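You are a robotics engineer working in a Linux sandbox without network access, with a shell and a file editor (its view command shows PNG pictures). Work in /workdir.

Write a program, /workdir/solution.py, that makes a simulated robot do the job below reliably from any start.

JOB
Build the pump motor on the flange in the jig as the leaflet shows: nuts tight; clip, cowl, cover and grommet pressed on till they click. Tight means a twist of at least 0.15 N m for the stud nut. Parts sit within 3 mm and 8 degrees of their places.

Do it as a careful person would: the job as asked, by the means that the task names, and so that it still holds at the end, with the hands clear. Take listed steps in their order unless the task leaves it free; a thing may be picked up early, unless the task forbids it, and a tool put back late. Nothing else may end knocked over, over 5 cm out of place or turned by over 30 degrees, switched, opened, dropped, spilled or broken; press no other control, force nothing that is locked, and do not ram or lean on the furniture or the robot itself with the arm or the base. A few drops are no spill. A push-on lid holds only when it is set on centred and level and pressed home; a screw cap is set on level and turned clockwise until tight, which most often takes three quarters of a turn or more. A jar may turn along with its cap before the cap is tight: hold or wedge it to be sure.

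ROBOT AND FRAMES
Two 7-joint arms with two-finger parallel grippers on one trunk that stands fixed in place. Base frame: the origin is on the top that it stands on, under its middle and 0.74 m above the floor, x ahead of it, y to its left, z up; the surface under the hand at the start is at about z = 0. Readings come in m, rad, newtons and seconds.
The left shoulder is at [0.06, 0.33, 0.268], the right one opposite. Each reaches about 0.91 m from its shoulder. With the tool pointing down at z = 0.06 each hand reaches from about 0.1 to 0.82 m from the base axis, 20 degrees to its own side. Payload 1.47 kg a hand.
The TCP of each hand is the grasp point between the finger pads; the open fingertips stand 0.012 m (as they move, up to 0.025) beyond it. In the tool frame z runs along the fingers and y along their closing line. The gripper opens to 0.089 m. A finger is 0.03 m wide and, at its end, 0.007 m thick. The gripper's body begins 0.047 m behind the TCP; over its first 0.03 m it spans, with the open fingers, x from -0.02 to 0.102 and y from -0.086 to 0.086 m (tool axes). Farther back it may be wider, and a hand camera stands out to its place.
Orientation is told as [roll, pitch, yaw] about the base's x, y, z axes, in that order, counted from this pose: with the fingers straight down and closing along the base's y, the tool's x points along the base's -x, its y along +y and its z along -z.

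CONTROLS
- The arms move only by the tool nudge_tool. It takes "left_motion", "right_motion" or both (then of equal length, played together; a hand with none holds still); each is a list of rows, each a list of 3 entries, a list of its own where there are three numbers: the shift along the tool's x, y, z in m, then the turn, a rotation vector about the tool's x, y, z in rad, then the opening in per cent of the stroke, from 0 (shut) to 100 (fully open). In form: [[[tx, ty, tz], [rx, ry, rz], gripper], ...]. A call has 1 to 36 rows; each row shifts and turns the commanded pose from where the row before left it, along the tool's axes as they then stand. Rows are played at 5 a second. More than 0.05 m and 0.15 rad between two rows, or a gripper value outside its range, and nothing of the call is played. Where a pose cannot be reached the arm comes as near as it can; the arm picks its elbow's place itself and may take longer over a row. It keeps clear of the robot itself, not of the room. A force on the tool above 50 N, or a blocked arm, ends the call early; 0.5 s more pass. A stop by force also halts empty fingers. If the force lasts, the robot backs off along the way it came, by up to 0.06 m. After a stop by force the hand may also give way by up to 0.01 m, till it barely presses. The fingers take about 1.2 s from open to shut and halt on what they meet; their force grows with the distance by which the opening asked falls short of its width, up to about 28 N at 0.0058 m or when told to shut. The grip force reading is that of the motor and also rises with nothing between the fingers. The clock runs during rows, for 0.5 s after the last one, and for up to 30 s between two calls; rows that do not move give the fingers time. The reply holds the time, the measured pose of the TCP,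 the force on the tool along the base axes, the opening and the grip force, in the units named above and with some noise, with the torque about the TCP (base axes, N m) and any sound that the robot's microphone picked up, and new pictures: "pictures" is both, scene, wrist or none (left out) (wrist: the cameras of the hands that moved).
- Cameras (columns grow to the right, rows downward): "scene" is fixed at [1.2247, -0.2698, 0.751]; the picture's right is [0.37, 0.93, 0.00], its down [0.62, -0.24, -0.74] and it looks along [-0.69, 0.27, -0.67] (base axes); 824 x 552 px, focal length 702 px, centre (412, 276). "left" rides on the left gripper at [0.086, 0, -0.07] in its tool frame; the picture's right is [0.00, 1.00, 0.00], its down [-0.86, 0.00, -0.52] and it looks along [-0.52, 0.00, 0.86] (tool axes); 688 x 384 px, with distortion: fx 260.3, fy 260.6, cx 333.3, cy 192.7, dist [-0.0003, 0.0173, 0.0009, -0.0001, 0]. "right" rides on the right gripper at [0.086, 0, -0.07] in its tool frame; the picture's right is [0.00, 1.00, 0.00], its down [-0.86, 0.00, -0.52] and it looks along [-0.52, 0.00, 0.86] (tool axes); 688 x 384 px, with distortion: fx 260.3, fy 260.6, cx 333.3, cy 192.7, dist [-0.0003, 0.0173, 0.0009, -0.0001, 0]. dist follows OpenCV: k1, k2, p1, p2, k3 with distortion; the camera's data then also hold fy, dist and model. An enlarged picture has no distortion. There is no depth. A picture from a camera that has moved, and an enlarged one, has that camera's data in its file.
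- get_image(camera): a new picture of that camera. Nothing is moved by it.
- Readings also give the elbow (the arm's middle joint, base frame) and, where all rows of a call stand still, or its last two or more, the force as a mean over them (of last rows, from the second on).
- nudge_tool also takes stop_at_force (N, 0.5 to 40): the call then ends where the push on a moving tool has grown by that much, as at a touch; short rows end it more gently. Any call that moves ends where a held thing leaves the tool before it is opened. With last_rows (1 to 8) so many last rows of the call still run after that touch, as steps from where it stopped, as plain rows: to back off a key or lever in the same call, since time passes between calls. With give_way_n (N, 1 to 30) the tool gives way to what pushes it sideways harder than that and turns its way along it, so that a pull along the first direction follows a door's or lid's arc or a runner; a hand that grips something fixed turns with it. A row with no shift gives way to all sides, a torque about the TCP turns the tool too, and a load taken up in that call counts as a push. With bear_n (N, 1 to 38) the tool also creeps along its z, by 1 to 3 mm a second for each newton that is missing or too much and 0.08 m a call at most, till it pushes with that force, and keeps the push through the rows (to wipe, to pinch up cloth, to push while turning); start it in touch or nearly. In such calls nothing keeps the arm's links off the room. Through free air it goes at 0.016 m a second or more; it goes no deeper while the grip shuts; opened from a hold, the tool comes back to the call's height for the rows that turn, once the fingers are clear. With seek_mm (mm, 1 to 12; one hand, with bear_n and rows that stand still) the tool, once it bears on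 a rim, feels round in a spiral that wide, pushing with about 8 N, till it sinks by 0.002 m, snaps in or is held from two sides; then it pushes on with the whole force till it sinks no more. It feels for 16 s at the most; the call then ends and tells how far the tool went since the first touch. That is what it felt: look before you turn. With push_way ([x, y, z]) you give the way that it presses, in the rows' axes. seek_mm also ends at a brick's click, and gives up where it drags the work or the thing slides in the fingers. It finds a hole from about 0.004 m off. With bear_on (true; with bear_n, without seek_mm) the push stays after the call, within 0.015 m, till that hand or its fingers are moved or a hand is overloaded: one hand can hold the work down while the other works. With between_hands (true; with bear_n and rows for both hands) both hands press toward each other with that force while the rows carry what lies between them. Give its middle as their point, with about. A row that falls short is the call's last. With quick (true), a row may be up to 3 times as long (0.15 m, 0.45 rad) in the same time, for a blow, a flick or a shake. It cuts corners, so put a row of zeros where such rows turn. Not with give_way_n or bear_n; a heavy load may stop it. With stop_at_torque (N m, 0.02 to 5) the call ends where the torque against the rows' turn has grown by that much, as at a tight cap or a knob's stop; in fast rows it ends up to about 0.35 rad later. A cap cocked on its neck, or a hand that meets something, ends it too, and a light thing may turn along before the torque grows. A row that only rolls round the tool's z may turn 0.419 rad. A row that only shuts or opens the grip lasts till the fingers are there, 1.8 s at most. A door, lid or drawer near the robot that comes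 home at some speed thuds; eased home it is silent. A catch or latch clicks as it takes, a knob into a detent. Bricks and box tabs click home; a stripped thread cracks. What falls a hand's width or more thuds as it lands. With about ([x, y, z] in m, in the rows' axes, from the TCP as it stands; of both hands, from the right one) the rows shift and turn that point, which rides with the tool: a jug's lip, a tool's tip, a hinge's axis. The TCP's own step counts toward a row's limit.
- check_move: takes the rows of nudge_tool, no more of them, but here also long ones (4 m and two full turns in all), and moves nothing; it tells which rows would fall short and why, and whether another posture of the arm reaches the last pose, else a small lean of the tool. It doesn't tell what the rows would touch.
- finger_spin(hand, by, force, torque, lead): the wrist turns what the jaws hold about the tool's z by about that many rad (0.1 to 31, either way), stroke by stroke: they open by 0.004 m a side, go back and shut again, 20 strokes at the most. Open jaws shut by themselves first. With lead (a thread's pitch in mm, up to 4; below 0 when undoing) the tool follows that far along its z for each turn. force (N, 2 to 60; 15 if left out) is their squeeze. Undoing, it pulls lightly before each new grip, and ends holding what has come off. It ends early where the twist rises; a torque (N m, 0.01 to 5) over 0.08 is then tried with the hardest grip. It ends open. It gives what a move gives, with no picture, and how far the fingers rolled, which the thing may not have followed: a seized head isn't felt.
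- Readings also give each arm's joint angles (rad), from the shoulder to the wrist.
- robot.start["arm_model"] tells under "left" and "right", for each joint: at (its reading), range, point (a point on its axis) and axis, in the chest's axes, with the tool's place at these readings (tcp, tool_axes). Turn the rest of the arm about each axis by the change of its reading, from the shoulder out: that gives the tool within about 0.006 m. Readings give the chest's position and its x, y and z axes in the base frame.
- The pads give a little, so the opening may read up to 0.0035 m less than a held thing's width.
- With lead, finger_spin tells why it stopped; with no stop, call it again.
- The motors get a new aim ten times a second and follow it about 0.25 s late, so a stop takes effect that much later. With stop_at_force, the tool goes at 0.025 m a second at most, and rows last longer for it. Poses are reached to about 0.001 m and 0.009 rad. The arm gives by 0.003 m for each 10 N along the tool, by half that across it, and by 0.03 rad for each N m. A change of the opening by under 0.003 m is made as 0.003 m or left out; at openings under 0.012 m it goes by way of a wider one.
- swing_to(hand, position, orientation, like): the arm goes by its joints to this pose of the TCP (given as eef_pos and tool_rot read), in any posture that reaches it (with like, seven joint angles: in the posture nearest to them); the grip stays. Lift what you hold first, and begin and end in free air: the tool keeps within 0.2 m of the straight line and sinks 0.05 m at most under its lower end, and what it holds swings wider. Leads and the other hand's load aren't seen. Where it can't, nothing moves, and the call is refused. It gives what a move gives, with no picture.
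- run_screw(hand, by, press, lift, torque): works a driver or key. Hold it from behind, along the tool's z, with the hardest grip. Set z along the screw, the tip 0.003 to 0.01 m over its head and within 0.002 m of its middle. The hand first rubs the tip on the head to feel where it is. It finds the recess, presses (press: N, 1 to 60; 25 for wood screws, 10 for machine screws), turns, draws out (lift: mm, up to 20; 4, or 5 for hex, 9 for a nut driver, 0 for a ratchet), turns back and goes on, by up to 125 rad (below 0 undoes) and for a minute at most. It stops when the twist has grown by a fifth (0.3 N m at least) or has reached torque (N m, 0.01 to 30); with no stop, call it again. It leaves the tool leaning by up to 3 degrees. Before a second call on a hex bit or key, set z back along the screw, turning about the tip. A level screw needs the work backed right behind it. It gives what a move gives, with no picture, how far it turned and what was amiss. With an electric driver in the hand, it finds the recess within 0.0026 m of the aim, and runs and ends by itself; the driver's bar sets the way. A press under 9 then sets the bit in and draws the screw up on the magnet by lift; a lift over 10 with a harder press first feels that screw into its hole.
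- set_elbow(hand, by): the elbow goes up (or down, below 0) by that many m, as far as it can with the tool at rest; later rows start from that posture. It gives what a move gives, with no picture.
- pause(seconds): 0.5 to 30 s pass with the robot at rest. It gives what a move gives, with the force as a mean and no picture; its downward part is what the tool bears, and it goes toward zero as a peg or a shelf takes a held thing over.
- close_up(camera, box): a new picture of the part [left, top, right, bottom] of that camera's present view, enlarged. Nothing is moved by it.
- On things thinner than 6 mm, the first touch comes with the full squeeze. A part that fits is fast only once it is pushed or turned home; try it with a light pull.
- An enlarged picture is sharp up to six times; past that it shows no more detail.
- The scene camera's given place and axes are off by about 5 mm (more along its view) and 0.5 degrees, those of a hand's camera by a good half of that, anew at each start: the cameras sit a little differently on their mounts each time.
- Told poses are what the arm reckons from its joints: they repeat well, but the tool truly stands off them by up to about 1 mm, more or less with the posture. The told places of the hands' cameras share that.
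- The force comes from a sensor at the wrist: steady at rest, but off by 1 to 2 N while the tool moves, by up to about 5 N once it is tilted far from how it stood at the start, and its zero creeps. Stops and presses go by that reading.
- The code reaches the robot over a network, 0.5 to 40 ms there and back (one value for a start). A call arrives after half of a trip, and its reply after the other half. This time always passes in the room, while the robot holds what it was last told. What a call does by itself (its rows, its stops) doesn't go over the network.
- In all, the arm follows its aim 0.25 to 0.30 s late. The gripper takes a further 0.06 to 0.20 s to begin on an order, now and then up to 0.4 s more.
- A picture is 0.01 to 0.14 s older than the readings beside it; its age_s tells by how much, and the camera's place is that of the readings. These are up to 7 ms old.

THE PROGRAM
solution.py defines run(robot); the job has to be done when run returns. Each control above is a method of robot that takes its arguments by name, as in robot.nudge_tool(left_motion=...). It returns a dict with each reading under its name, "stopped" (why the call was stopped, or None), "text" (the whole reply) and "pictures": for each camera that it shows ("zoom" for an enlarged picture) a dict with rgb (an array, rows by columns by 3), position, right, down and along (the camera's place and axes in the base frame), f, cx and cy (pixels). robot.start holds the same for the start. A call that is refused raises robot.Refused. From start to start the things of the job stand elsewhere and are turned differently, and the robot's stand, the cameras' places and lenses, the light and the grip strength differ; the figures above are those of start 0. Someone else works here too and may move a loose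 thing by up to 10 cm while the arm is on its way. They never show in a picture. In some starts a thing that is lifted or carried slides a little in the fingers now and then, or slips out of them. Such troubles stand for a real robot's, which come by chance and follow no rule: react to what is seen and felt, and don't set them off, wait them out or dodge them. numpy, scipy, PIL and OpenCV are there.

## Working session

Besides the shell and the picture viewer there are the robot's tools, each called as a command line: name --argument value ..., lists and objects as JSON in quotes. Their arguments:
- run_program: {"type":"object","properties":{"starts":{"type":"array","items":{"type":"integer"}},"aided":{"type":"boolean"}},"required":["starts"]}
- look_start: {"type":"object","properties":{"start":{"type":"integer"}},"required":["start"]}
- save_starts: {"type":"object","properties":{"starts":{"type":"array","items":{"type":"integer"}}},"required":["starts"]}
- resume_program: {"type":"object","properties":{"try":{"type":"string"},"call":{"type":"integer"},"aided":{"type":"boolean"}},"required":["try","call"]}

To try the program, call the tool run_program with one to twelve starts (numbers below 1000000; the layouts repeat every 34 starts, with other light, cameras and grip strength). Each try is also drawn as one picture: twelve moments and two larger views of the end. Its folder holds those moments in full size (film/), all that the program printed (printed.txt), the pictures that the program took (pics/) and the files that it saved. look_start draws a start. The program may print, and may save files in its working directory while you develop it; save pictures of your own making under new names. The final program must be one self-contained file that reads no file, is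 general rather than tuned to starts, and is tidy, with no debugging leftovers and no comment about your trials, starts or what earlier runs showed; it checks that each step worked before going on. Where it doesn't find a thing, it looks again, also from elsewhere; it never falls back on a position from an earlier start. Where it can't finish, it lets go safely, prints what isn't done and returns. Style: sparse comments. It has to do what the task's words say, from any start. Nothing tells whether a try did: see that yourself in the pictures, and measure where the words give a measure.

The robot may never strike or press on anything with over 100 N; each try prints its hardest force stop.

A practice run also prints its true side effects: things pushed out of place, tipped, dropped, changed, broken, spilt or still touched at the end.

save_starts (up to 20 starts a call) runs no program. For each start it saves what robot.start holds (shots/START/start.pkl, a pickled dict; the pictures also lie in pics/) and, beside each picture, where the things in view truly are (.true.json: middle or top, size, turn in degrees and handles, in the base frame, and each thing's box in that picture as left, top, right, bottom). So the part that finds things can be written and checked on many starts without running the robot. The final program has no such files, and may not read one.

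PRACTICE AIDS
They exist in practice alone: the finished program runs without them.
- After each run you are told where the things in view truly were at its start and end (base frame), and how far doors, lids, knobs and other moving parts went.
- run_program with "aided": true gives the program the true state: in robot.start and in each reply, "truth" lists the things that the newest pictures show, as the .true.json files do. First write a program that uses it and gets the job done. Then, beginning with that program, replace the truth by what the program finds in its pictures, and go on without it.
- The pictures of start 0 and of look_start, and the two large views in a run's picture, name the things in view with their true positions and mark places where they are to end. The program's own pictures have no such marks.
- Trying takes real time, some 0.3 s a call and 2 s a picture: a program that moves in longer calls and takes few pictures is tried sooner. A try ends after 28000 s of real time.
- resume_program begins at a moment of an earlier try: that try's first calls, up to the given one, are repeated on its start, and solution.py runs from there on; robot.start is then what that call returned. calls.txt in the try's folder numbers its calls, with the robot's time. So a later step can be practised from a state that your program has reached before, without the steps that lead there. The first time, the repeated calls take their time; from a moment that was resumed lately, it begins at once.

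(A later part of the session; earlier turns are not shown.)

```bash
cd /workdir && cat src/60_cell.py src/70_grips.py
```

```text
# ---------------------------------------------------------------- the bench and what is on it

def tool_pose(place, yaw, tilt=0.0):
    """Fingers down, the camera towards yaw; a tilt leans the fingers that way."""
    return frame(place, turn((0, 0, yaw + np.pi)) @ DOWN @ turn((0, tilt, 0)))


def heading(way):
    return np.arctan2(way[1], way[0])


class Cell:
    def __init__(self, robot):
        self.robot, self.readings, self.heard = robot, robot.start, 0
        self.scene = Mount(robot.start["pictures"]["scene"])
        self.hands = [Hand(self, side) for side in ("left", "right")]
        self.mast, self.furniture, self.jig, self.active = mast(), [], None, None
        self.loose, self.built = [], []
        self.unseen = [Thing("unseen", frame(), Shape().box((-1500, 1500), (-1500, 1500), (0, 133)))]

    def everything(self):
        return [*self.mast, *self.furniture, *self.unseen, *self.standing()]

    def standing(self):
        held = [hand.held for hand in self.hands]
        return [thing for thing in [self.jig, *self.built, *self.loose] if thing and thing not in held]

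    def look(self, hand=None, point=None, radius=None):
        """A picture by the hand's camera, or by the scene camera: all of it, or so far round a point."""
        start = self.robot.start["pictures"][hand.side if hand else "scene"]
        mount = hand.mount if hand else self.scene
        whole = View(start, mount)
        if hand:
            whole.told = hand.pose @ hand.camera
        centre, half = whole.size / 2, whole.size / 2
        if point is not None:
            way = unit(point - whole.eye) @ whole.pose[:3, :3]
            half = half * np.clip(radius * whole.scale(point) / max(way[2], 0.5) / half[1], 1 / 6, 1)
            centre = np.clip(whole.pixels(point), half, whole.size - half)
        box = [int(round(x)) for x in (*(centre - half), *(centre + half))]
        view = View(self.robot.close_up(camera=hand.side if hand else "scene", box=box)["pictures"]["zoom"], mount)
        view.screens = list(self.mast)
        view.balls = np.vstack([each.balls() for each in self.hands if each is not hand])
        if hand:
            view.screens.append(Thing("gripper", hand.pose, gripper_shape(hand.opening)))
            view.balls = np.vstack([view.balls, hand.arm.bulk(hand.joints)[0, hand.arm.links < 2]])
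        keep(self, view, hand)  # DEV
        return view

    def look_at(self, hand, thing, margin=0.006):
        return self.look(hand, thing.middle, thing.size + margin)

    def masked(self, view, but=None):
        others = [thing for thing in self.standing() if thing is not but]
        return view.robot | view.covered(others, 1) | view.covered(self.furniture[:2], 4)

    # ------------------------------------------------------------ getting to know the place

    def first_look(self):
        views = [self.look(hand) for hand in (None, *self.hands)]
        found = [item for view in views for item in spot(view, "jig", view.robot, np.array([0.45, 0, 0.5]))]
        score, self.jig = max(found, key=lambda item: item[0], default=(0, None))
        if score < 0.62:
            raise Trouble("the jig is not to be seen")
        self.map_furniture(views)
        return views

    def map_furniture(self, views):
        sheet, _ = find_leaflet(views, self.jig)
        self.furniture = [*leaflet(sheet), find_wall(views, sheet)]
        say("leaflet", sheet[:2, 3], np.degrees(yaw_of(sheet)), "wall", (inverse(sheet) @ self.furniture[2].pose)[1, 3])  # DEV

    def before_wall(self, points):
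        return carry(inverse(self.furniture[2].pose), points)[..., 1] < 0

    def parking(self, hand, away_from=None):
        """Postures that keep the arm far from the work, the best first."""
        work = np.array([self.jig.place, self.jig.place if away_from is None else away_from])
        column = np.array([(*place[:2], z, 0.0) for place in work for z in (0.15, 0.3, 0.45)])
        poses = [tool_pose(hand.arm.shoulder * (1, 1, 0) + (reach * np.cos(a), reach * np.sin(a), 0.37), a + roll)
                 for a in np.arange(-2.8, 2.81, 0.2) for reach in (0.24, 0.32) for roll in (1.57, -1.57)]
        joints, good = hand.postures(poses)
        joints = np.vstack([hand.joints, joints[good]])
        tool = placed(rough_balls(STROKE), hand.arm.poses(joints))
        balls = np.concatenate([hand.arm.bulk(joints)[:, hand.arm.links > 2], tool], 1)
        merit = np.minimum(apart(balls, column), 0.3) + 4 * np.minimum(hand.room(joints, STROKE), 0.03)
        merit -= 0.015 * np.abs(joints - hand.joints).max(1) + 0.02 * (np.arange(len(joints)) > 0)
        return joints[np.argsort(-merit)[:6]]

    def activate(self, hand, place=None):
        """Gives this hand the room: the other is folded away."""
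        self.active, other = hand, hand.other
        for joints in self.parking(other, place):
            try:
                if not np.array_equal(joints, other.joints):
                    other.travel(joints)
                return
            except Trouble:
                continue

    @contextmanager
    def other_parked(self, hand, place):
        """For planning: takes the other arm as folded away."""
        hand.other.supposed = self.parking(hand.other, place)[0]
        try:
            yield
        finally:
            hand.other.supposed = None

    def visit(self, hand, poses):
        """Goes to each pose that the hand can get to."""
        joints, good = hand.postures(poses)
        joints = joints[good & (hand.room(joints) > 0.012)]
        order = np.argsort(joints[:, 6]) if len(joints) else []
        for goal in joints[order[::-1] if hand.joints[6] > 0 else order]:
            try:
                hand.travel(goal)
            except Trouble:
                continue
            yield

    def calibrate(self, hand):
        """Finds the jig and the camera's true seat from views on all sides."""
        self.activate(hand)
        outward = heading(self.jig.place - hand.arm.shoulder)
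        poses = [tool_pose(self.jig.place, outward + roll) @ frame(offset)
                 for roll, offset in ((0.6, (0, 0.04, -0.175)), (1.9, (-0.02, -0.04, -0.175)), (3.14, (0, 0, -0.23)),
                                      (-1.9, (0.02, 0.04, -0.175)), (-0.6, (0, -0.04, -0.175)))]
        close, wide = [], []
        for _ in self.visit(hand, poses):
            close.append(self.look(hand, self.jig.place + 0.05 * UP, 0.08))
            wide.append(self.look(hand))
        if len(close) < 3:
            raise Trouble(f"the {hand.side} hand cannot get round the jig")
        hand.mount.learn_bench(np.vstack([view.rgb for view in wide]))
        if not hand.other.calibrated:
            self.jig = max((settle(view, self.jig, view.robot, 0.025) for view in wide), key=lambda item: item[0])[1]
        for search in (0.008, 0.002):
            support = fit(self.jig, close, freedom(5, 0.05, 0.01, 3), search, self.loose, freedom(3, 3, 0.4, 0.4))
            if not hand.other.calibrated:
                turned = [Thing("jig", self.jig.pose @ level(yaw=i * np.pi / 2)) for i in range(4)]
                self.jig = max(turned, key=lambda jig: fit(jig, close, freedom(1, 0.05, 0.01, 0.5), 0, self.loose))
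        say("calibrated", hand.side, len(close), support, self.jig.place / MM, np.degrees(yaw_of(self.jig.pose)), hand.mount.pose[:3, 3] / MM, turn_vector(hand.mount.pose[:3, :3]) / MM)  # DEV
        if support < 0.45:
            raise Trouble("the jig cannot be measured")
        hand.calibrated = True
        return wide

    # ------------------------------------------------------------ finding the parts

    def missing(self):
        known = [thing.name for thing in [self.jig, *self.built, *self.loose]]
        return [name for name in SHAPES if known.count(name) < COUNTS[name]]

    def confirm(self, hand, thing, reach):
        """Looks closely at a thing, corrects its pose and tells how sure it is to be there."""
        view = self.look_at(hand, thing, reach + 0.004)
        masked, screens = self.masked(view, thing), self.standing()
        trials = [Thing(thing.name, thing.pose), Thing(thing.name, likeness(view, thing, masked, reach)[1])]
        scores = [fit(trial, [view], freedom(5, 0.4, 0.01, 5 if thing.name in PERIODS else 0.01), search, screens)
                  * likeness(view, trial, masked, 0)[0] for trial, search in zip(trials, (reach, 0.003))]
        best = int(np.argmax(scores))
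        note("confirm", view, trials[best], scores[best], screens)  # DEV
        say("  confirm", thing.name, np.round(scores, 2), trials[best].place / MM, "moved", (trials[best].place - thing.place) / MM)  # DEV
        if scores[best] > SURE:
            thing.pose = trials[best].pose
        return scores[best]

    def scan(self, hand, view=None):
        """Adds the missing things that this camera sees from where it is."""
        view = view or self.look(hand)
        masked, area = self.masked(view), np.r_[self.jig.place[:2], 0.68]
        found = [item for name in self.missing() for item in spot(view, name, masked, area, COUNTS[name] + 3)]
        for score, thing in sorted(found, key=lambda item: -item[0]):
            free = all(other.distance(thing.middle[None])[0] > 0.004 for other in self.standing())
            if score > 0.45 and free and self.before_wall(thing.place) and thing.name in self.missing():
                say("  try", thing.name, round(score, 2))  # DEV
                if self.confirm(hand, thing, 0.006) > SURE:
                    self.loose.append(thing)

    def survey(self, wanted=None):
        """Looks from one place after another till the wanted things are found."""
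        def done():
            return not set(self.missing()) & set(wanted or SHAPES)

        hands = sorted((hand for hand in self.hands if hand.calibrated), key=lambda hand: norm(hand.pose[:3, 3] - self.jig.place))
        self.scan(hands[0])
        for radius in (0.0, 0.22, 0.38):
            for hand in hands[:1] if radius == 0 else hands:
                if not done():
                    self.activate(hand)
                    turns = np.arange(0.5, 2 * np.pi, np.pi / (2 if radius == 0 else 4)) + heading(self.jig.place - hand.arm.shoulder)
                    poses = [tool_pose(self.jig.place + (radius * np.cos(a), radius * np.sin(a), 0.3 - radius / 5), a + np.pi * (radius < 0.3))
                             for a in turns]
                    for _ in self.visit(hand, poses):
                        self.scan(hand)
                        if done():
                            break
                    else:
                        self.scan(None)
        return done()


SURE = 0.33
# ---------------------------------------------------------------- choosing grips

ALL_ROUND = np.arange(24) * np.pi / 12
ACROSS_X, ACROSS_Y = np.array([0.5, 1.5]) * np.pi, np.array([0, 1]) * np.pi
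# Ways to grip each part: its width there (mm), the fingertips' height over its foot (mm), the camera's sides.
GRIPS = {
    "bearing": [(26, 3, ALL_ROUND)],
    "stator": [(62, 36, ALL_ROUND)],
    "rotor": [(9.6, 110, ALL_ROUND)],
    "spacer": [(18, 2, ALL_ROUND)],
    "shield": [(54.4, 12.8, ALL_ROUND)],
    "nut": [(22.2, 9, ALL_ROUND)],
    "seal": [(20, 2, ALL_ROUND)],
    "fan": [(48.5, 1.8, ALL_ROUND)],
    "clip": [(18, 4, ALL_ROUND)],
    "cowl": [(60, 22, ALL_ROUND)],
    "capacitor": [(20.5, 27, ALL_ROUND)],
    "connector": [(14, 25, ACROSS_X), (20, 20, ACROSS_Y)],
    "cover": [(51.2, 7, ACROSS_X), (33, 7, ACROSS_Y)],
    "grommet": [(18, 6.5, ALL_ROUND)],
}
RELEASE = 0.0045


def hold_pose(width, tip, yaw, tilt):
    """The tool's pose in a part's frame, with the pads' lowest point at the height tip."""
    axes = tool_pose((0, 0, 0), yaw, tilt)[:3, :3]
    corner, touch = (axes @ (-0.011 * share, 0, fingertip(width) - 0.005) for share in (1, min(tilt / 0.45, 1)))
    return frame((-touch[0], -touch[1], tip + 0.005 - corner[2]), axes)


def clearance(poses, opening, things, rise=0.0):
    """How near the gripper comes to the things at each pose and on the way up from it."""
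    lifts = np.linspace(0, rise, int(np.ceil(rise / 0.02)) + 1)
    poses = np.array([shifted(pose, lift * UP) for pose in poses for lift in lifts])
    return gap(placed(gripper_balls(opening), poses), things).reshape(-1, len(lifts)).min(1)


def in_sight(hand, poses, point, things):
    eyes = (np.array(poses) @ hand.camera)[:, :3, 3]
    sight = eyes[:, None] + (point - eyes)[:, None] * np.linspace(0.3, 0.95, 16)[:, None]
    return gap(np.concatenate([sight, 0 * sight[..., :1]], -1), things) > 0.003


@dataclass
class Reach:
    """A way for a hand to get at a part, or to put one down."""
    hand: Hand
    hold: np.ndarray
    width: float
    opening: float
    pose: np.ndarray
    rise: float
    joints: np.ndarray
    merit: float


def approaches(hand, poses, opening, rises):
    """For each pose the least rise over it from which the arm can come down, the posture there and its ease."""
    poses = np.array(poses)
    low, good = hand.postures(poses)
    good &= hand.room(low, opening, fingers=False) > 0.004
    chosen, joints = np.full(len(poses), np.nan), low.copy()
    for rise in rises:
        open_ = np.nonzero(good & np.isnan(chosen))[0]
        if len(open_):
            high, reached = hand.arm.solve(np.array([shifted(pose, rise * UP) for pose in poses[open_]]), low[open_])
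            fine = reached & (np.abs(high - low[open_]).max(1) < 1) & (hand.room(high, opening) > 0.008)
            chosen[open_[fine]], joints[open_[fine]] = rise, high[fine]
    return chosen, joints, np.minimum(np.minimum(hand.arm.slack(low), hand.arm.slack(joints)), 0.4)


def pick_options(cell, hand, part, tilt):
    others = [thing for thing in cell.everything() if thing is not part]
    options = []
    for width, tip, yaws in GRIPS[part.name]:
        width, tip = width * MM, tip * MM
        holds = [hold_pose(width, tip, yaw, tilt) for yaw in yaws]
        poses = np.array([part.pose @ hold for hold in holds])
        fits = clearance(poses, width + 0.001, [part]) > -0.0002
        for spare in (0.012, 0.006):
            least = part.shape.height - tip + 0.024
            rises, joints, ease = approaches(hand, poses, width + spare, least + np.array([0, 0.02, 0.045, 0.08, 0.12]))
            for i in np.nonzero(fits & np.isfinite(rises))[0]:
                free = clearance(poses[[i]], width + spare, others, rises[i])[0]
                if free > 0.002 and clearance(poses[[i]], width + spare, [part], rises[i])[0] > 0.0015:
                    seen = in_sight(hand, [shifted(poses[i], rises[i] * UP)], part.middle, others)[0]
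                    merit = min(free, 0.012) / 0.006 + 2 * ease[i] + 3 * seen - 8 * (rises[i] - least) + 100 * spare
                    options.append(Reach(hand, holds[i], width, width + spare, poses[i], rises[i], joints[i], merit))
                    fits[i] = False
    return options
```

```bash
cd /workdir && cat src/80_job.py src/90_run.py; cat dev/build.sh
```

```text
# ---------------------------------------------------------------- the job

@dataclass
class Step:
    """Heights are those of the part's foot over the bench, in mm."""
    name: str
    seat: float
    entry: float
    on: str = "jig"
    at: tuple = (0, 0)
    finish: str = ""
    drop: int = 0


STEPS = [
    Step("bearing", 42, 46, drop=3),
    Step("stator", 42, 99.5),
    Step("rotor", 13, 102, "stator"),
    Step("bearing", 94, 145, "rotor", drop=7),
    Step("spacer", 102, 145, "rotor", drop=2),
    Step("shield", 96, 145, "rotor"),
    *[Step("nut", 108, 123.5, at=at, finish="screw") for at in STUDS],
    Step("seal", 116, 145, "rotor", drop=1),
    Step("fan", 124, 145, "rotor", drop=1),
    Step("clip", 136, 145, "rotor", finish="click"),
    Step("cowl", 108, 148, "shield", finish="click"),
    Step("connector", 62, 92, "stator", (12, BOX_Y), drop=10),
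    Step("capacitor", 62, 92, "stator", (-9.5, BOX_Y), drop=12),
    Step("cover", 85, 100, "stator", (0, BOX_Y), "click"),
    Step("grommet", 105, 110, "cover", (0, BOX_Y), "click"),
]


def turns_of(name):
    """The turns about its own axis that leave a part as it was."""
    return np.arange(0, 6.28, PERIODS[name]) if name in PERIODS else ALL_ROUND


class Builder:
    def __init__(self, cell):
        self.cell = cell

    def seat(self, step, height=None):
        return self.cell.jig.pose @ level(*np.array([*step.at, step.seat if height is None else height]) * MM)

    def mate(self, step):
        return next(thing for thing in [*self.cell.built, self.cell.jig] if thing.name == step.on)

    def place_options(self, hand, step, hold, width):
        """Ways to bring a part, held so, down onto its seat."""
        cell = self.cell
        things, opening = [thing for thing in cell.everything() if thing is not hand.held], width + RELEASE
        holds = [level(yaw=yaw) @ hold for yaw in turns_of(step.name)]
        top = max(thing.place[2] + thing.shape.height for thing in [cell.jig, *cell.built])
        least = max(step.entry * MM + 0.012, top + 0.012 if step.name != "stator" else 0.14) - step.seat * MM
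        poses = [self.seat(step) @ each for each in holds]
        rises, joints, ease = approaches(hand, poses, opening, least + np.array([0, 0.015, 0.03]))
        options = []
        for i in np.nonzero(np.isfinite(rises))[0]:
            lifted = [shifted(poses[i], drop * MM * UP) for drop in range(step.drop + 1)]
            frees = clearance(lifted, opening, things)
            drop = np.argmax(frees > 0.0006)
            if frees[drop] > 0.0006:
                free = clearance([shifted(lifted[drop], 0.004 * UP)], opening, things, rises[i] - 0.004)[0]
                target = self.seat(step, min(step.entry, step.seat + 50))[:3, 3]
                seen = in_sight(hand, [shifted(poses[i], (step.entry - step.seat + 12) * MM * UP)], target + 0.006 * UP, things)[0]
                merit = min(free, 0.006) / 0.002 + 4 * ease[i] + 2 * seen - 0.4 * drop
                if free > 0.0006:
                    options.append(Reach(hand, holds[i], width, opening, lifted[drop], rises[i] - drop * MM, joints[i], merit))
        return options

    def plan(self, step, part):
        """The best way to take the part that also lets the same hand put it in."""
        best, best_merit = None, -np.inf
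        for hand in self.cell.hands:
            with self.cell.other_parked(hand, part.place):
                places = {}
                for option in pick_options(self.cell, hand, part, 0.0) if hand.calibrated else []:
                    key = option.width, round(wrap(yaw_of(option.hold @ frame(axes=DOWN)) + 0.01, PERIODS.get(part.name, np.pi / 12)), 2)
                    if key not in places:
                        places[key] = max((each.merit for each in self.place_options(hand, step, option.hold, option.width)), default=-np.inf)
                    merit = option.merit + places[key] + 1.5 * (hand is self.cell.active) - 0.1 * np.abs(option.joints - hand.joints).max()
                    if merit > best_merit:
                        best, best_merit = option, merit
        return best

    def take(self, reach, part):
        cell, hand = self.cell, reach.hand
        cell.activate(hand, part.place)
        hand.grip(reach.opening)
        hand.travel(reach.joints)
        if cell.confirm(hand, part, 0.006) < SURE:
            raise Trouble("not there")
        pose = part.pose @ reach.hold
        above = shifted(pose, (part.shape.height + 0.008 - (pose[2, 3] - fingertip(reach.width))) * UP)
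        hand.move(above)
        if hand.move(pose, stop_at_force=10):
            raise Trouble("blocked")
        hand.grip(reach.width - 0.008)
        if not -0.004 < hand.opening - reach.width < 0.002:
            raise Trouble("not gripped")
        hand.held, hand.hold = part, inverse(hand.pose) @ part.pose
        say("hold", hand.hold[:3, 3] / MM, "planned", inverse(reach.hold)[:3, 3] / MM)  # DEV
        hand.hold[1, 3] = 0
        hand.width = reach.width
        hand.rise(reach.rise + 0.01 + pose[2, 3] - fingertip(reach.width), step=0.015)

    def sight(self, hand, step):
        """Measures the work and the held part from the posture in which they are to meet."""
        cell, part, mate = self.cell, hand.held, self.mate(step)
        things = [*cell.standing(), part]
        view = hand.look(cell.jig.place + 0.06 * UP, 0.075)
        before = cell.jig.pose
        support = fit(cell.jig, [view], freedom(1, 0.7, 0.01, 0.3), 0.002, things)
        note("jig", view, cell.jig, support, things)  # DEV
        say("  jig", support, (cell.jig.place - before[:3, 3]) / MM, np.degrees(yaw_of(cell.jig.pose) - yaw_of(before)))  # DEV
        for thing in cell.built:
            thing.pose = cell.jig.pose @ inverse(before) @ thing.pose
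        if mate is not cell.jig:
            if mate.name == "rotor":
                view = hand.look(carry(mate.pose, (0, 0, 0.125)), 0.02)
            support = fit(mate, [view], freedom(0.4, 0.2, 1 if mate.name == "rotor" else 0.05, 0.8), 0.003, things)
            note("mate", view, mate, support, things)  # DEV
            say("  mate", mate.name, support, carry(inverse(cell.jig.pose) @ mate.pose, [(0, 0, 0), (0, 0, mate.shape.height)]).ravel() / MM, np.degrees(yaw_of(inverse(cell.jig.pose) @ mate.pose)))  # DEV
        view = cell.look_at(hand, part, 0.004)
        before = part.pose
        support = fit(part, [view], freedom(0.5, 0.5, 1, 1), 0.003, things)
        hand.hold = inverse(hand.pose) @ part.pose
        note("held", view, part, support, things)  # DEV
        say("  held", support, (part.place - before[:3, 3]) @ hand.pose[:3, :3] / MM, np.degrees(turn_vector(part.pose[:3, :3] @ before[:3, :3].T) @ hand.pose[:3, :3]))  # DEV

    def insert(self, hand, step):
        cell, part = self.cell, hand.held
        reach = max(self.place_options(hand, step, inverse(hand.hold), hand.width), key=lambda each: each.merit)
        spin = reach.hold @ hand.hold
        release = carry(inverse(cell.jig.pose), carry(reach.pose, hand.hold[:3, 3]))[2] / MM
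        say("insert", step.name, "release", release, "camera", np.degrees(heading((inverse(cell.jig.pose) @ reach.pose)[:2, 0])), "merit", reach.merit)  # DEV
        hand.travel(reach.joints)

        def tool(height, off=(0, 0, 0)):
            return shifted(self.seat(step, height), off) @ spin @ inverse(hand.hold)

        if hand.pose[2, 3] > tool(step.entry + 20)[2, 3]:
            hand.move(tool(step.entry + 12), 0.02)
        self.sight(hand, step)
        mate = self.mate(step)
        mouth = carry(mate.pose, (*np.array(step.at) * MM * (mate.name != "cover"), mate.shape.height))
        off = (mouth - self.seat(step)[:3, 3]) * (1, 1, 0)
        hand.move(tool(step.entry + 3, off), 0.01)
        stopped = hand.play(line(hand.aim, tool(max(step.entry - 6, release - 1), off), 0.0015), stop_at_force=8)
        say("  entered", stopped, carry(inverse(cell.jig.pose), part.place) / MM)  # DEV
        if not stopped and step.entry - 6 > release:
            off = off * (mate.name != "rotor")
            stopped = hand.play(line(hand.aim, tool(release - 1, off), 0.002), stop_at_force=8)
            say("  lowered", stopped, carry(inverse(cell.jig.pose), part.place) / MM)  # DEV
        cell.look_at(hand, part, 0.02)
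        if step.finish == "screw":
            for _ in range(6):
                hand.heed(self.robot.finger_spin(hand=hand.side, by=25, force=15, torque=0.22, lead=1.5))
                hand.aim, hand.asked = hand.pose, hand.opening
                if "tight" in cell.readings["text"] or "twist" in cell.readings["text"]:
                    break
        hand.held = None
        hand.grip(reach.opening)
        hand.rise(0.025 + part.shape.height - GRIPS[part.name][0][1] * MM, 0.012)
        cell.loose.remove(part)
        cell.built.append(part)
        if step.finish == "click":
            self.press(hand, part)
        part.pose = self.seat(step) @ spin
        view = cell.look_at(hand, part)
        support = fit(part, [view], freedom(0.3, 4, 0.3, 1), 0.008, cell.standing())
        note("seated", view, part, support, cell.standing())  # DEV
        say("SEATED", step.name, support, carry(inverse(cell.jig.pose), part.place) / MM, step.seat, loud=True)  # DEV
        hand.rise(max(0.005, 0.20 - hand.pose[2, 3]))

    def press(self, hand, part):
        hand.grip(0)
        top = carry(part.pose, (0, 0, part.shape.height))
        pose = frame(top + fingertip(0) * UP, hand.aim[:3, :3])
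        hand.move(shifted(pose, 0.004 * UP))
        hand.play(line(hand.aim, shifted(pose, -0.035 * UP), 0.002), stop_at_force=36)
        say("  pressed", carry(inverse(self.cell.jig.pose), hand.pose[:3, 3])[2] / MM - fingertip(0) / MM - part.shape.height / MM)  # DEV
        hand.rise(0.035, 0.012)
        hand.grip(0.05)

    @property
    def robot(self):
        return self.cell.robot

    def do(self, step):
        parts = [part for part in self.cell.loose if part.name == step.name]
        part, reach = next((part, reach) for part in parts if (reach := self.plan(step, part)))
        say("take", step.name, reach.hand.side, reach.merit, reach.rise)  # DEV
        self.take(reach, part)
        self.insert(reach.hand, step)
def save_state(cell, index):  # DEV
    _pickle.dump(dict(index=index, n=_n[0], jig=cell.jig.pose, furniture=(cell.furniture[1].pose, cell.furniture[2].pose), loose=[(t.name, t.pose) for t in cell.loose], built=[(t.name, t.pose) for t in cell.built], scene=vars(cell.scene), hands=[(vars(h.mount), h.camera, h.asked, h.aim) for h in cell.hands], active=cell.active.side, start={k: v for k, v in cell.robot.start.items()}), open("state%02d.pkl" % index, "wb")); say("STATE", index, "call", _n[0])  # DEV
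def load_state(robot):  # DEV
    d = _pickle.load(open("/workdir/dev/resume.pkl", "rb")); now = robot.start; robot.start = d["start"]; cell = Cell(robot); cell.readings = now; _n[0] = 0  # DEV
    cell.jig = Thing("jig", d["jig"]); cell.furniture = [*leaflet(d["furniture"][0]), Thing("wall", d["furniture"][1], Shape().box((-1500, 1500), (-8, 45), (0, 520)))]; cell.unseen = []  # DEV
    cell.loose, cell.built = ([Thing(*t) for t in d[k]] for k in ("loose", "built")); vars(cell.scene).update(d["scene"]); _n[0] = d["n"]  # DEV
    for h, (m, h.camera, h.asked, h.aim) in zip(cell.hands, d["hands"]): vars(h.mount).update(m); h.calibrated = True; cell.active = h if h.side == d["active"] else cell.active  # DEV
    return cell, d["index"]  # DEV
def run(robot):
    first = 0
    if robot.start["time_s"] > 0:
        cell, first = load_state(robot)
    else:
        cell = Cell(robot)
        views = cell.first_look()
        hands = sorted(cell.hands, key=lambda hand: -norm(hand.arm.shoulder - cell.jig.place))
        for hand in hands:
            views += cell.calibrate(hand)
            cell.map_furniture(views)
        say("survey", cell.survey(), cell.missing(), loud=True)
        cell.unseen = []
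    builder = Builder(cell)
    for index, step in list(enumerate(STEPS))[first:]:
        save_state(cell, index)
        builder.do(step)
#!/bin/bash
cd /workdir
python3 - "$1" <<'P'
import glob,sys
final=sys.argv[1]=='final'
parts=[open(f).read().strip('\n') for f in sorted(glob.glob('src/*.py'))]
if final: parts=['\n'.join(l for l in p.split('\n') if not l.endswith('# DEV')) for p in parts]
open('solution.py','w').write('\n\n\n'.join(p for p in parts if p.strip())+'\n')
P
python3 -m py_compile solution.py && rm -rf __pycache__ && wc -l solution.py
```

```bash
cd /workdir && cat src/40_views.py src/45_edges.py; dev/build.sh
```

```text
# ---------------------------------------------------------------- pictures

# Mean and spread of log(R/G), log(B/G) and log(G), each counted from the bench's.
COLOURS = {
    "bench": [(0, 0, 0, 0.05, 0.04, 0.13), (0, 0, -0.3, 0.08, 0.06, 0.35)],
    "black": [(0.22, 0.1, -1.15, 0.13, 0.11, 0.5)],
    "plate": [(0.22, 0.1, -1.1, 0.13, 0.11, 0.5)],
    "steel": [(0.23, 0.12, 0.15, 0.06, 0.06, 0.45), (0.14, 0.06, -0.5, 0.1, 0.08, 0.5)],
    "ribbed": [(0.15, 0.08, -0.7, 0.12, 0.09, 0.7)],
    "white": [(0.23, 0.1, 0.25, 0.06, 0.06, 0.45)],
    "grey": [(0.23, 0.12, -0.1, 0.06, 0.05, 0.3)],
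    "beige": [(0.28, -0.06, 0.3, 0.06, 0.08, 0.35)],
    "paper": [(0.27, 0.03, 0.25, 0.05, 0.05, 0.25)],
    "brass": [(0.42, -0.7, -0.2, 0.13, 0.28, 0.55)],
    "orange": [(0.75, -0.2, 0.05, 0.25, 0.22, 0.3)],
    "copper": [(0.6, -0.05, -1.1, 0.4, 0.2, 0.5)],
    "red": [(1.3, 0.03, -0.85, 0.3, 0.15, 0.45)],
    "teal": [(-0.6, 0.02, -0.75, 0.28, 0.09, 0.55)],
    "green": [(-0.52, -0.3, -0.2, 0.2, 0.1, 0.35)],
    "blue": [(-0.2, 0.7, -0.7, 0.3, 0.25, 0.35)],
}


def sample(image, pixels):
    spots = pixels.reshape(len(pixels), -1, 2).astype(np.float32)
    values = cv2.remap(image, spots, None, cv2.INTER_LINEAR, borderMode=cv2.BORDER_REPLICATE)
    return values.reshape(*pixels.shape[:-1], *image.shape[2:])


def blurred(image, sigma):
    return cv2.GaussianBlur(image, (0, 0), sigma)


def grown(mask, by):
    return cv2.dilate(mask.astype(np.uint8), cv2.getStructuringElement(cv2.MORPH_ELLIPSE, (2 * by + 1,) * 2)) > 0


def picture_pose(picture):
    axes = np.c_[picture["right"], picture["down"], picture["along"]]
    return frame(picture["position"], turn(turn_vector(axes)))


class Mount:
    """How a camera truly sits against its told place, and how the bench looks to it."""

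    def __init__(self, picture):
        self.pose = frame()
        self.learn_bench(picture["rgb"])

    def learn_bench(self, rgb):
        logs = np.log(rgb[::3, ::3].reshape(-1, 3) + 4.0)
        green = (np.abs(logs[:, 1] - logs[:, 0] - 0.3) < 0.15) & (logs[:, 1] - logs[:, 2] > 0.03)
        self.bench = np.median(logs[green], 0) if green.mean() > 0.03 else np.log([95.0, 121.0, 104.0])


class View:
    def __init__(self, picture, mount):
        self.rgb, self.mount, self.told = picture["rgb"], mount, picture_pose(picture)
        self.focal, self.centre = picture["f"], np.array([picture["cx"], picture["cy"]]) - 0.5
        self.size = np.array(self.rgb.shape[1::-1])
        self.screens, self.balls, self.matches = [], np.zeros((0, 4)), {}

    @property
    def pose(self):
        return self.told @ self.mount.pose

    @property
    def eye(self):
        return self.pose[:3, 3]

    def pixels(self, points):
        seen = carry(inverse(self.pose), points)
        return seen[..., :2] / np.maximum(seen[..., 2:], 1e-3) * self.focal + self.centre

    def rays(self, pixels):
        flat = (pixels - self.centre) / self.focal
        return np.concatenate([flat, np.ones_like(flat[..., :1])], -1) @ self.pose[:3, :3].T

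    def point(self, pixel, height):
        way = self.rays(pixel)
        return self.eye + way * (height - self.eye[2]) / way[..., 2:]

    def scale(self, point):
        """Pixels to the metre at a point."""
        return self.focal / max((point - self.eye) @ self.pose[:3, 2], 0.02)

    def inside(self, pixels, margin=0):
        return ((pixels >= margin) & (pixels <= self.size - 1 - margin)).all(-1)

    def hits(self, thing, pixels):
        back = inverse(thing.pose)
        return thing.shape.cast(carry(back, self.eye), self.rays(pixels) @ back[:3, :3].T)

    def box(self, thing):
        corners = self.pixels(carry(thing.pose, grid(*thing.shape.extent.T)))
        return corners.min(0), corners.max(0)

    def may_hide(self, screen, thing):
        way, off = thing.middle - self.eye, screen.middle - self.eye
        return norm(off - way * np.clip(off @ way / (way @ way), 0, 1)) < screen.size + thing.size

    def outline(self, thing):
        mask = np.zeros(self.rgb.shape[:2], bool)
        low, high = (np.clip(corner, 0, self.size).astype(int) for corner in self.box(thing))
        if (high > low).all():
            count = np.minimum(high - low, 140)
            spots = grid((np.arange(count[1]) + 0.5) / count[1], (np.arange(count[0]) + 0.5) / count[0])[:, ::-1]
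            hit = np.isfinite(self.hits(thing, low + spots * (high - low) - 0.5)).any(0).reshape(count[::-1])
            mask[low[1]:high[1], low[0]:high[0]] = cv2.resize(hit.astype(np.uint8), tuple(high - low)) > 0
        return mask

    @cached_property
    def arms(self):
        mask = np.zeros(self.rgb.shape[:2], np.uint8)
        for ball, pixel in zip(self.balls, self.pixels(self.balls[:, :3])):
            way = ball[:3] - self.eye
            slant = way @ self.pose[:3, 2] / norm(way)
            if slant > 0.5:
                radius = (ball[3] + 0.006) * self.scale(ball[:3]) / slant
                cv2.circle(mask, tuple(int(x) for x in pixel), int(radius), 1, -1)
        return mask > 0

    @cached_property
    def robot(self):
        """Where the robot stands in the picture."""
        return self.arms | self.covered(self.screens, 5)

    def covered(self, things, margin):
        return grown(np.any([np.zeros(self.rgb.shape[:2], bool), *map(self.outline, things)], 0), margin)

    @cached_property
    def tones(self):
        return blurred(np.sqrt(self.rgb.astype(np.float32) / 255), 0.8)

    @cached_property
    def tints(self):
        logs = np.log(blurred(self.rgb.astype(np.float32), 0.6) + 4) - self.mount.bench.astype(np.float32)
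        tints = np.dstack([logs[..., 0] - logs[..., 1], logs[..., 2] - logs[..., 1], logs[..., 1]])
        coarse = cv2.resize(tints, None, fx=0.125, fy=0.125, interpolation=cv2.INTER_AREA)
        drift = np.zeros_like(coarse)
        for spread, sigma in (((0.08, 0.07, 0.5), 25), ((0.06, 0.05, 0.25), 7)):
            weights = np.exp(-0.5 * (((coarse - drift) / np.float32(spread)) ** 2).sum(-1, keepdims=True))
            drift += blurred((coarse - drift) * weights, sigma) / (blurred(weights, sigma)[..., None] + 0.03)
        return tints - cv2.resize(drift, tuple(self.size))

    def density(self, colour):
        total = 0
        for row in np.float32(COLOURS[colour]):
            far = cv2.transform(np.square((self.tints - row[:3]) / row[3:]), np.ones((1, 3)))
            total = total + (1 + far / 12) ** -7.5 / (15.7 * row[3:].prod())
        return total / len(COLOURS[colour])

    @cached_property
    def bench(self):
        return self.density("bench")

    def match(self, colour):
        """For each pixel, the chance that it has this colour rather than the bench's or any other."""
        if colour not in self.matches:
            if colour == "bench":
                self.matches[colour] = self.bench / (self.bench + 2)
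            else:
                density = self.density(colour)
                self.matches[colour] = density / (density + 0.5 * self.bench + 0.12)
        return self.matches[colour]


# ---------------------------------------------------------------- finding things by colour and outline

def likeness(view, thing, masked, reach):
    """The best agreement with the picture within reach of the thing's place, and the pose that has it."""
    low, high = view.box(thing)
    step = int(max(np.ceil(np.sqrt((high - low).prod()) / 36), 1))
    if step > 60 or (high - low).min() < 4:
        return 0.0, thing.pose
    columns, rows = (np.arange(int(low[i]) - 3 * step, int(high[i]) + 4 * step, step) for i in (0, 1))
    spots = grid(rows, columns)[:, ::-1]
    hits = view.hits(thing, spots)
    body = np.isfinite(hits).any(0)
    halo = (grown(body.reshape(len(rows), -1), 3) & ~grown(body.reshape(len(rows), -1), 1)).ravel()
    colours = np.array(thing.shape.colours, object)[hits.argmin(0)]
    span = reach * view.scale(thing.middle)
    stride = int(max(span // 4, 1))
    shifts = grid(*[np.arange(-int(span / stride + 0.5), int(span / stride + 0.5) + 1) * stride] * 2)

    def total(image, chosen):
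        pixels = spots[chosen] + shifts[:, None]
        x, y = np.clip(pixels, 0, view.size - 1).transpose(2, 0, 1)
        shown = view.inside(pixels) & ~masked[y, x]
        return (image[y, x] * shown).sum(1), shown.sum(1)

    sums = [total(view.match(colour), body & (colours == colour)) for colour in set(colours[body]) - {None}]
    agree, shown = np.sum(sums, 0)
    bench, around = total(view.match("bench"), halo)
    hidden = (body & (colours != None)).sum() - shown
    scores = agree / (shown + 0.3 * hidden + 1e-6) * (0.3 + 0.7 * bench / (around + 0.15 * (halo.sum() - around)))
    best = scores.argmax()
    moved = view.point(view.pixels(thing.middle) + shifts[best], thing.middle[2]) - thing.middle
    return scores[best], shifted(thing.pose, moved)


def settle(view, thing, masked, reach):
    """Tries the places within reach and all turns."""
    name, period = thing.name, PERIODS.get(thing.name)
    yaws = np.arange(0, period, 0.27) if period else [0.0]
    score, pose = max((likeness(view, Thing(name, level(*thing.place, yaw)), masked, reach) for yaw in yaws),
                      key=lambda found: found[0])
    for share in (0.3, 0.1):
        yaws = np.array([-0.35, 0, 0.35]) * share if period else [0.0]
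        score, pose = max((likeness(view, Thing(name, pose @ level(yaw=yaw)), masked, reach * share) for yaw in yaws),
                          key=lambda found: found[0])
    return score, Thing(name, pose)


def candidates(view, name, masked, area, count):
    """Places in the area (x, y, radius) where a patch of the thing's colours stands out."""
    shape = SHAPES[name]
    colours, height, width = LOOKS.get(name, (shape.colours[:1], shape.height / 2, shape.radius))
    cell = max(width / 4, 0.002)
    steps = np.arange(-area[2] - 3 * width, area[2] + 3 * width, cell)
    points = grid(area[0] + steps, area[1] + steps, (height,)).reshape(len(steps), len(steps), 3)
    pixels = view.pixels(points)
    paint = sample(np.max([view.match(colour) for colour in colours], 0) * ~masked, pixels) * view.inside(pixels)
    paint = blurred(paint, 0.55 * width / cell) - blurred(paint, 1.5 * width / cell)
    near = np.ones((2 * int(width / cell) + 1,) * 2, np.uint8)
    peaks = (paint >= cv2.dilate(paint, near)) & (paint > 0.1) & (norm(points[..., :2] - area[:2]) < area[2])
    return [point * (1, 1, 0) for point in points[peaks][np.argsort(-paint[peaks])[:count]]]


# What stands out in a thing of several colours: these colours, at this height, over this radius.
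LOOKS = {
    "jig": (["plate", "steel", "beige"], 0.02, 0.075),
    "stator": (["teal", "black"], 0.04, 0.04),
    "shield": (["steel"], 0.014, 0.03),
    "rotor": (["ribbed", "steel"], 0.06, 0.018),
    "stand": (["beige"], 0.01, 0.024),
    "socket": (["beige"], 0.002, 0.018),
    "cover": (["black"], 0.012, 0.022),
    "capacitor": (["white", "blue", "black"], 0.02, 0.012),
    "connector": (["green"], 0.018, 0.011),
    "bearing": (["orange"], 0.008, 0.012),
}


def spot(view, name, masked, area, count=5):
    """Likely things of this kind in the area, the likeliest first, with their scores."""
    reach = {"stator": 0.035, "jig": 0.03, "rotor": 0.016}.get(name, 0.01)
    found = [settle(view, Thing(name, frame(place)), masked, reach) for place in candidates(view, name, masked, area, count)]
    return sorted(found, key=lambda item: -item[0])


def evidence(views, colour, points):
    """Mean match of each row of points, from -1 to 1; what cannot be seen counts as 0."""
    total = 0
    for view in views:
        pixels = view.pixels(points)
        paint = (2 * blurred(view.match(colour), 1.5) - 1) * ~view.robot
        total = total + (sample(paint.astype(np.float32), pixels) * view.inside(pixels)).mean(-1)
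    return total / len(views)


def find_leaflet(views, jig):
    """The leaflet's pose, at the middle of its lower edge, and how well it shows there."""
    along = np.linspace(-0.205, 0.205, 12)
    sheet = np.vstack([grid(along, (0,), (0.006, 0.1, 0.2, 0.29)), grid((-0.21, 0.21), (0,), np.linspace(0.02, 0.28, 8))])
    rim = np.vstack([grid(along, (0,), (0.325,)), grid((-0.24, 0.24), (0,), np.linspace(0.03, 0.28, 6))])
    lean = leaflet(frame())[0].pose
    sheet, rim, front = carry(lean, sheet), carry(lean, rim), grid(along, (-0.012,), (0,))
    trials = grid(np.arange(-0.15, 0.16, 0.03), np.arange(0.13, 0.36, 0.02), np.arange(0, 2 * np.pi, 0.1))
    for spread in (0.02, 0.007, None):
        poses = np.array([level(*jig.place, yaw) @ level(x, y) for x, y, yaw in trials])
        on, off, before = (points @ poses[:, :3, :3].transpose(0, 2, 1) + poses[:, None, :3, 3] for points in (sheet, rim, front))
        scores = evidence(views, "paper", on) - 0.4 * evidence(views, "paper", off) + 0.4 * evidence(views, "bench", before)
        if spread:
            trials = trials[scores.argmax()] + grid(*[np.linspace(-1.5, 1.5, 9) * spread] * 3) * (2, 1, 3)
    return poses[scores.argmax()], scores.max()


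def find_wall(views, sheet):
    """The partition behind the leaflet, put as near as it can be where its foot does not show."""
    trials = grid(np.arange(0.19, 0.33, 0.005), np.arange(-0.12, 0.121, 0.01))
    poses = np.array([sheet @ level(0, y, 0, yaw) for y, yaw in trials])
    along = np.r_[np.linspace(-0.7, -0.24, 20), np.linspace(0.24, 0.7, 20)]
    near, far = (grid(along, (y,), (0,)) @ poses[:, :3, :3].transpose(0, 2, 1) + poses[:, None, :3, 3] for y in (-0.015, 0.015))
    scores = evidence(views, "bench", near) - evidence(views, "bench", far) - 0.3 * trials[:, 0] - 0.2 * np.abs(trials[:, 1])
    return Thing("wall", poses[scores.argmax()], Shape().box((-1500, 1500), (-8, 45), (0, 520)))
# ---------------------------------------------------------------- measuring things by their edges

def freedom(across, up, lean, yaw):
    """How far a fit may be expected to move a thing, in mm and degrees."""
    return np.r_[np.array([across, across, up]) * MM, np.radians([lean, lean, yaw])]


def shown_edges(view, thing, screens):
    """The edge points that the camera can see: in the thing's frame, as pixels, and their normals."""
    points, tangents = thing.shape.edges(carry(inverse(thing.pose), view.eye))
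    spots = carry(thing.pose, points)
    pixels = view.pixels(spots)
    ways = unit(view.pixels(carry(thing.pose, points + 1e-4 * tangents)) - pixels)
    shown = view.inside(pixels, 4) & ~thing.shape.hides(thing.pose, view.eye, spots, 0.25 * MM)
    for screen in [*screens, *view.screens]:
        if screen is not thing and view.may_hide(screen, thing):
            shown &= ~screen.shape.hides(screen.pose, view.eye, spots, -0.2 * MM)
    shown[shown] = ~view.arms[pixels[shown, 1].astype(int), pixels[shown, 0].astype(int)]
    return points[shown], pixels[shown], ways[shown, ::-1] * (-1, 1)


def best_shift(view, pixels, normals, span):
    """The shift in the picture, up to span pixels, that lays the points on edges of their own slant."""
    stride = max(span / 12, 1.0)
    image = blurred(view.tones, 0.6 * stride)
    shifts = grid(*[np.arange(-span, span + 0.1, stride)] * 2)
    keep = slice(None, None, max(len(pixels) // 160, 1))
    spots, across = pixels[keep, None] + shifts, stride * normals[keep, None]
    along = across[..., ::-1] * (-1, 1)
    step, slide = (norm(sample(image, spots + way) - sample(image, spots - way)) for way in (across, along))
    return shifts[(np.maximum(step - slide, 0) / (step + 0.025)).mean(0).argmax()], stride


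def nearest_edges(view, pixels, normals, reach):
    """How far along its normal each point is from an edge of the picture, and that edge's strength."""
    offsets = np.arange(-reach - 1, reach + 1.01, 0.5)
    spots = pixels[:, None] + offsets[:, None] * normals[:, None]
    along = 2 * normals[:, None, ::-1] * (-1, 1)
    tones = sum(sample(view.tones, spots + side * along) for side in (-1, 0, 1)) / 3
    slope, offsets = norm(tones[:, 2:] - tones[:, :-2]), offsets[2:-2]
    left, middle, right = slope[:, :-2], slope[:, 1:-1], slope[:, 2:]
    merit = ((middle >= left) & (middle > right) & (middle > 0.005)) * np.sqrt(middle) * np.exp(-1.4 * (offsets / reach) ** 2)
    best = np.arange(len(merit)), merit.argmax(1)
    finer = 0.25 * (left - right)[best] / np.minimum((left - 2 * middle + right)[best], -1e-9)
    found = merit[best] > 0
    return (offsets[best[1]] + finer) * found, middle[best] * found


def fit(thing, views, leeway, search, screens=(), mount_leeway=None):
    """Lays the thing's edges on those in the views and tells which share of them is there.

    With mount_leeway the place of the views' camera is fitted too."""
    mount = views[0].mount
    prior = np.r_[leeway, np.full(6, 1e-7) if mount_leeway is None else mount_leeway]
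    moved, support = np.zeros(12), 0.0
    for stage, reach in enumerate((5, 5, 3, 2, 2)):
        rows = []
        for view in views:
            points, pixels, normals = shown_edges(view, thing, screens)
            if len(points) < 12:
                continue
            scale, shift, stride = view.scale(thing.middle), np.zeros(2), 1
            if stage == 0 and search * scale > 3:
                shift, stride = best_shift(view, pixels, normals, search * scale)
            offsets, strength = nearest_edges(view, pixels + shift, normals, max(reach, 1.5 * stride))
            seen = carry(inverse(view.pose) @ thing.pose, points)
            slope = np.c_[normals, -(normals * seen[:, :2]).sum(1) / seen[:, 2]] * view.focal / seen[:, 2:]
            own = slope @ view.pose[:3, :3].T @ thing.pose[:3, :3]
            noise = np.hypot(0.35, 0.04 * MM * scale)
            rows.append(np.c_[own, np.cross(points, own), -slope, np.cross(slope, seen), offsets + normals @ shift,
                              strength, np.full((len(points), 2), (noise, 20 / len(points)))])
        if not rows:
            return 0.0
        rows = np.vstack(rows)
        slopes, (offsets, strength, noise, share) = rows[:, :12] * prior, rows[:, 12:].T
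        step = np.zeros(12)
        for i in range(8):
            width = 1e3 if stage == i == 0 else noise * reach * (4 if stage == 0 and i < 3 else 0.7)
            weights = share * strength / (strength + 0.02) / noise ** 2 / (1 + ((offsets - slopes @ step) / width) ** 2) ** 2
            step = np.linalg.solve(slopes.T @ (slopes * weights[:, None]) + np.eye(12), slopes.T @ (weights * offsets) - moved)
        moved += step
        thing.pose, mount.pose = stepped(thing.pose, (step * prior)[:6]), stepped(mount.pose, (step * prior)[6:])
        close = np.abs(offsets - slopes @ step) < 2.2 * noise
        support = np.average(close * strength ** 2 / (strength ** 2 + 0.012 ** 2), weights=share)
    return support
1606 solution.py
```

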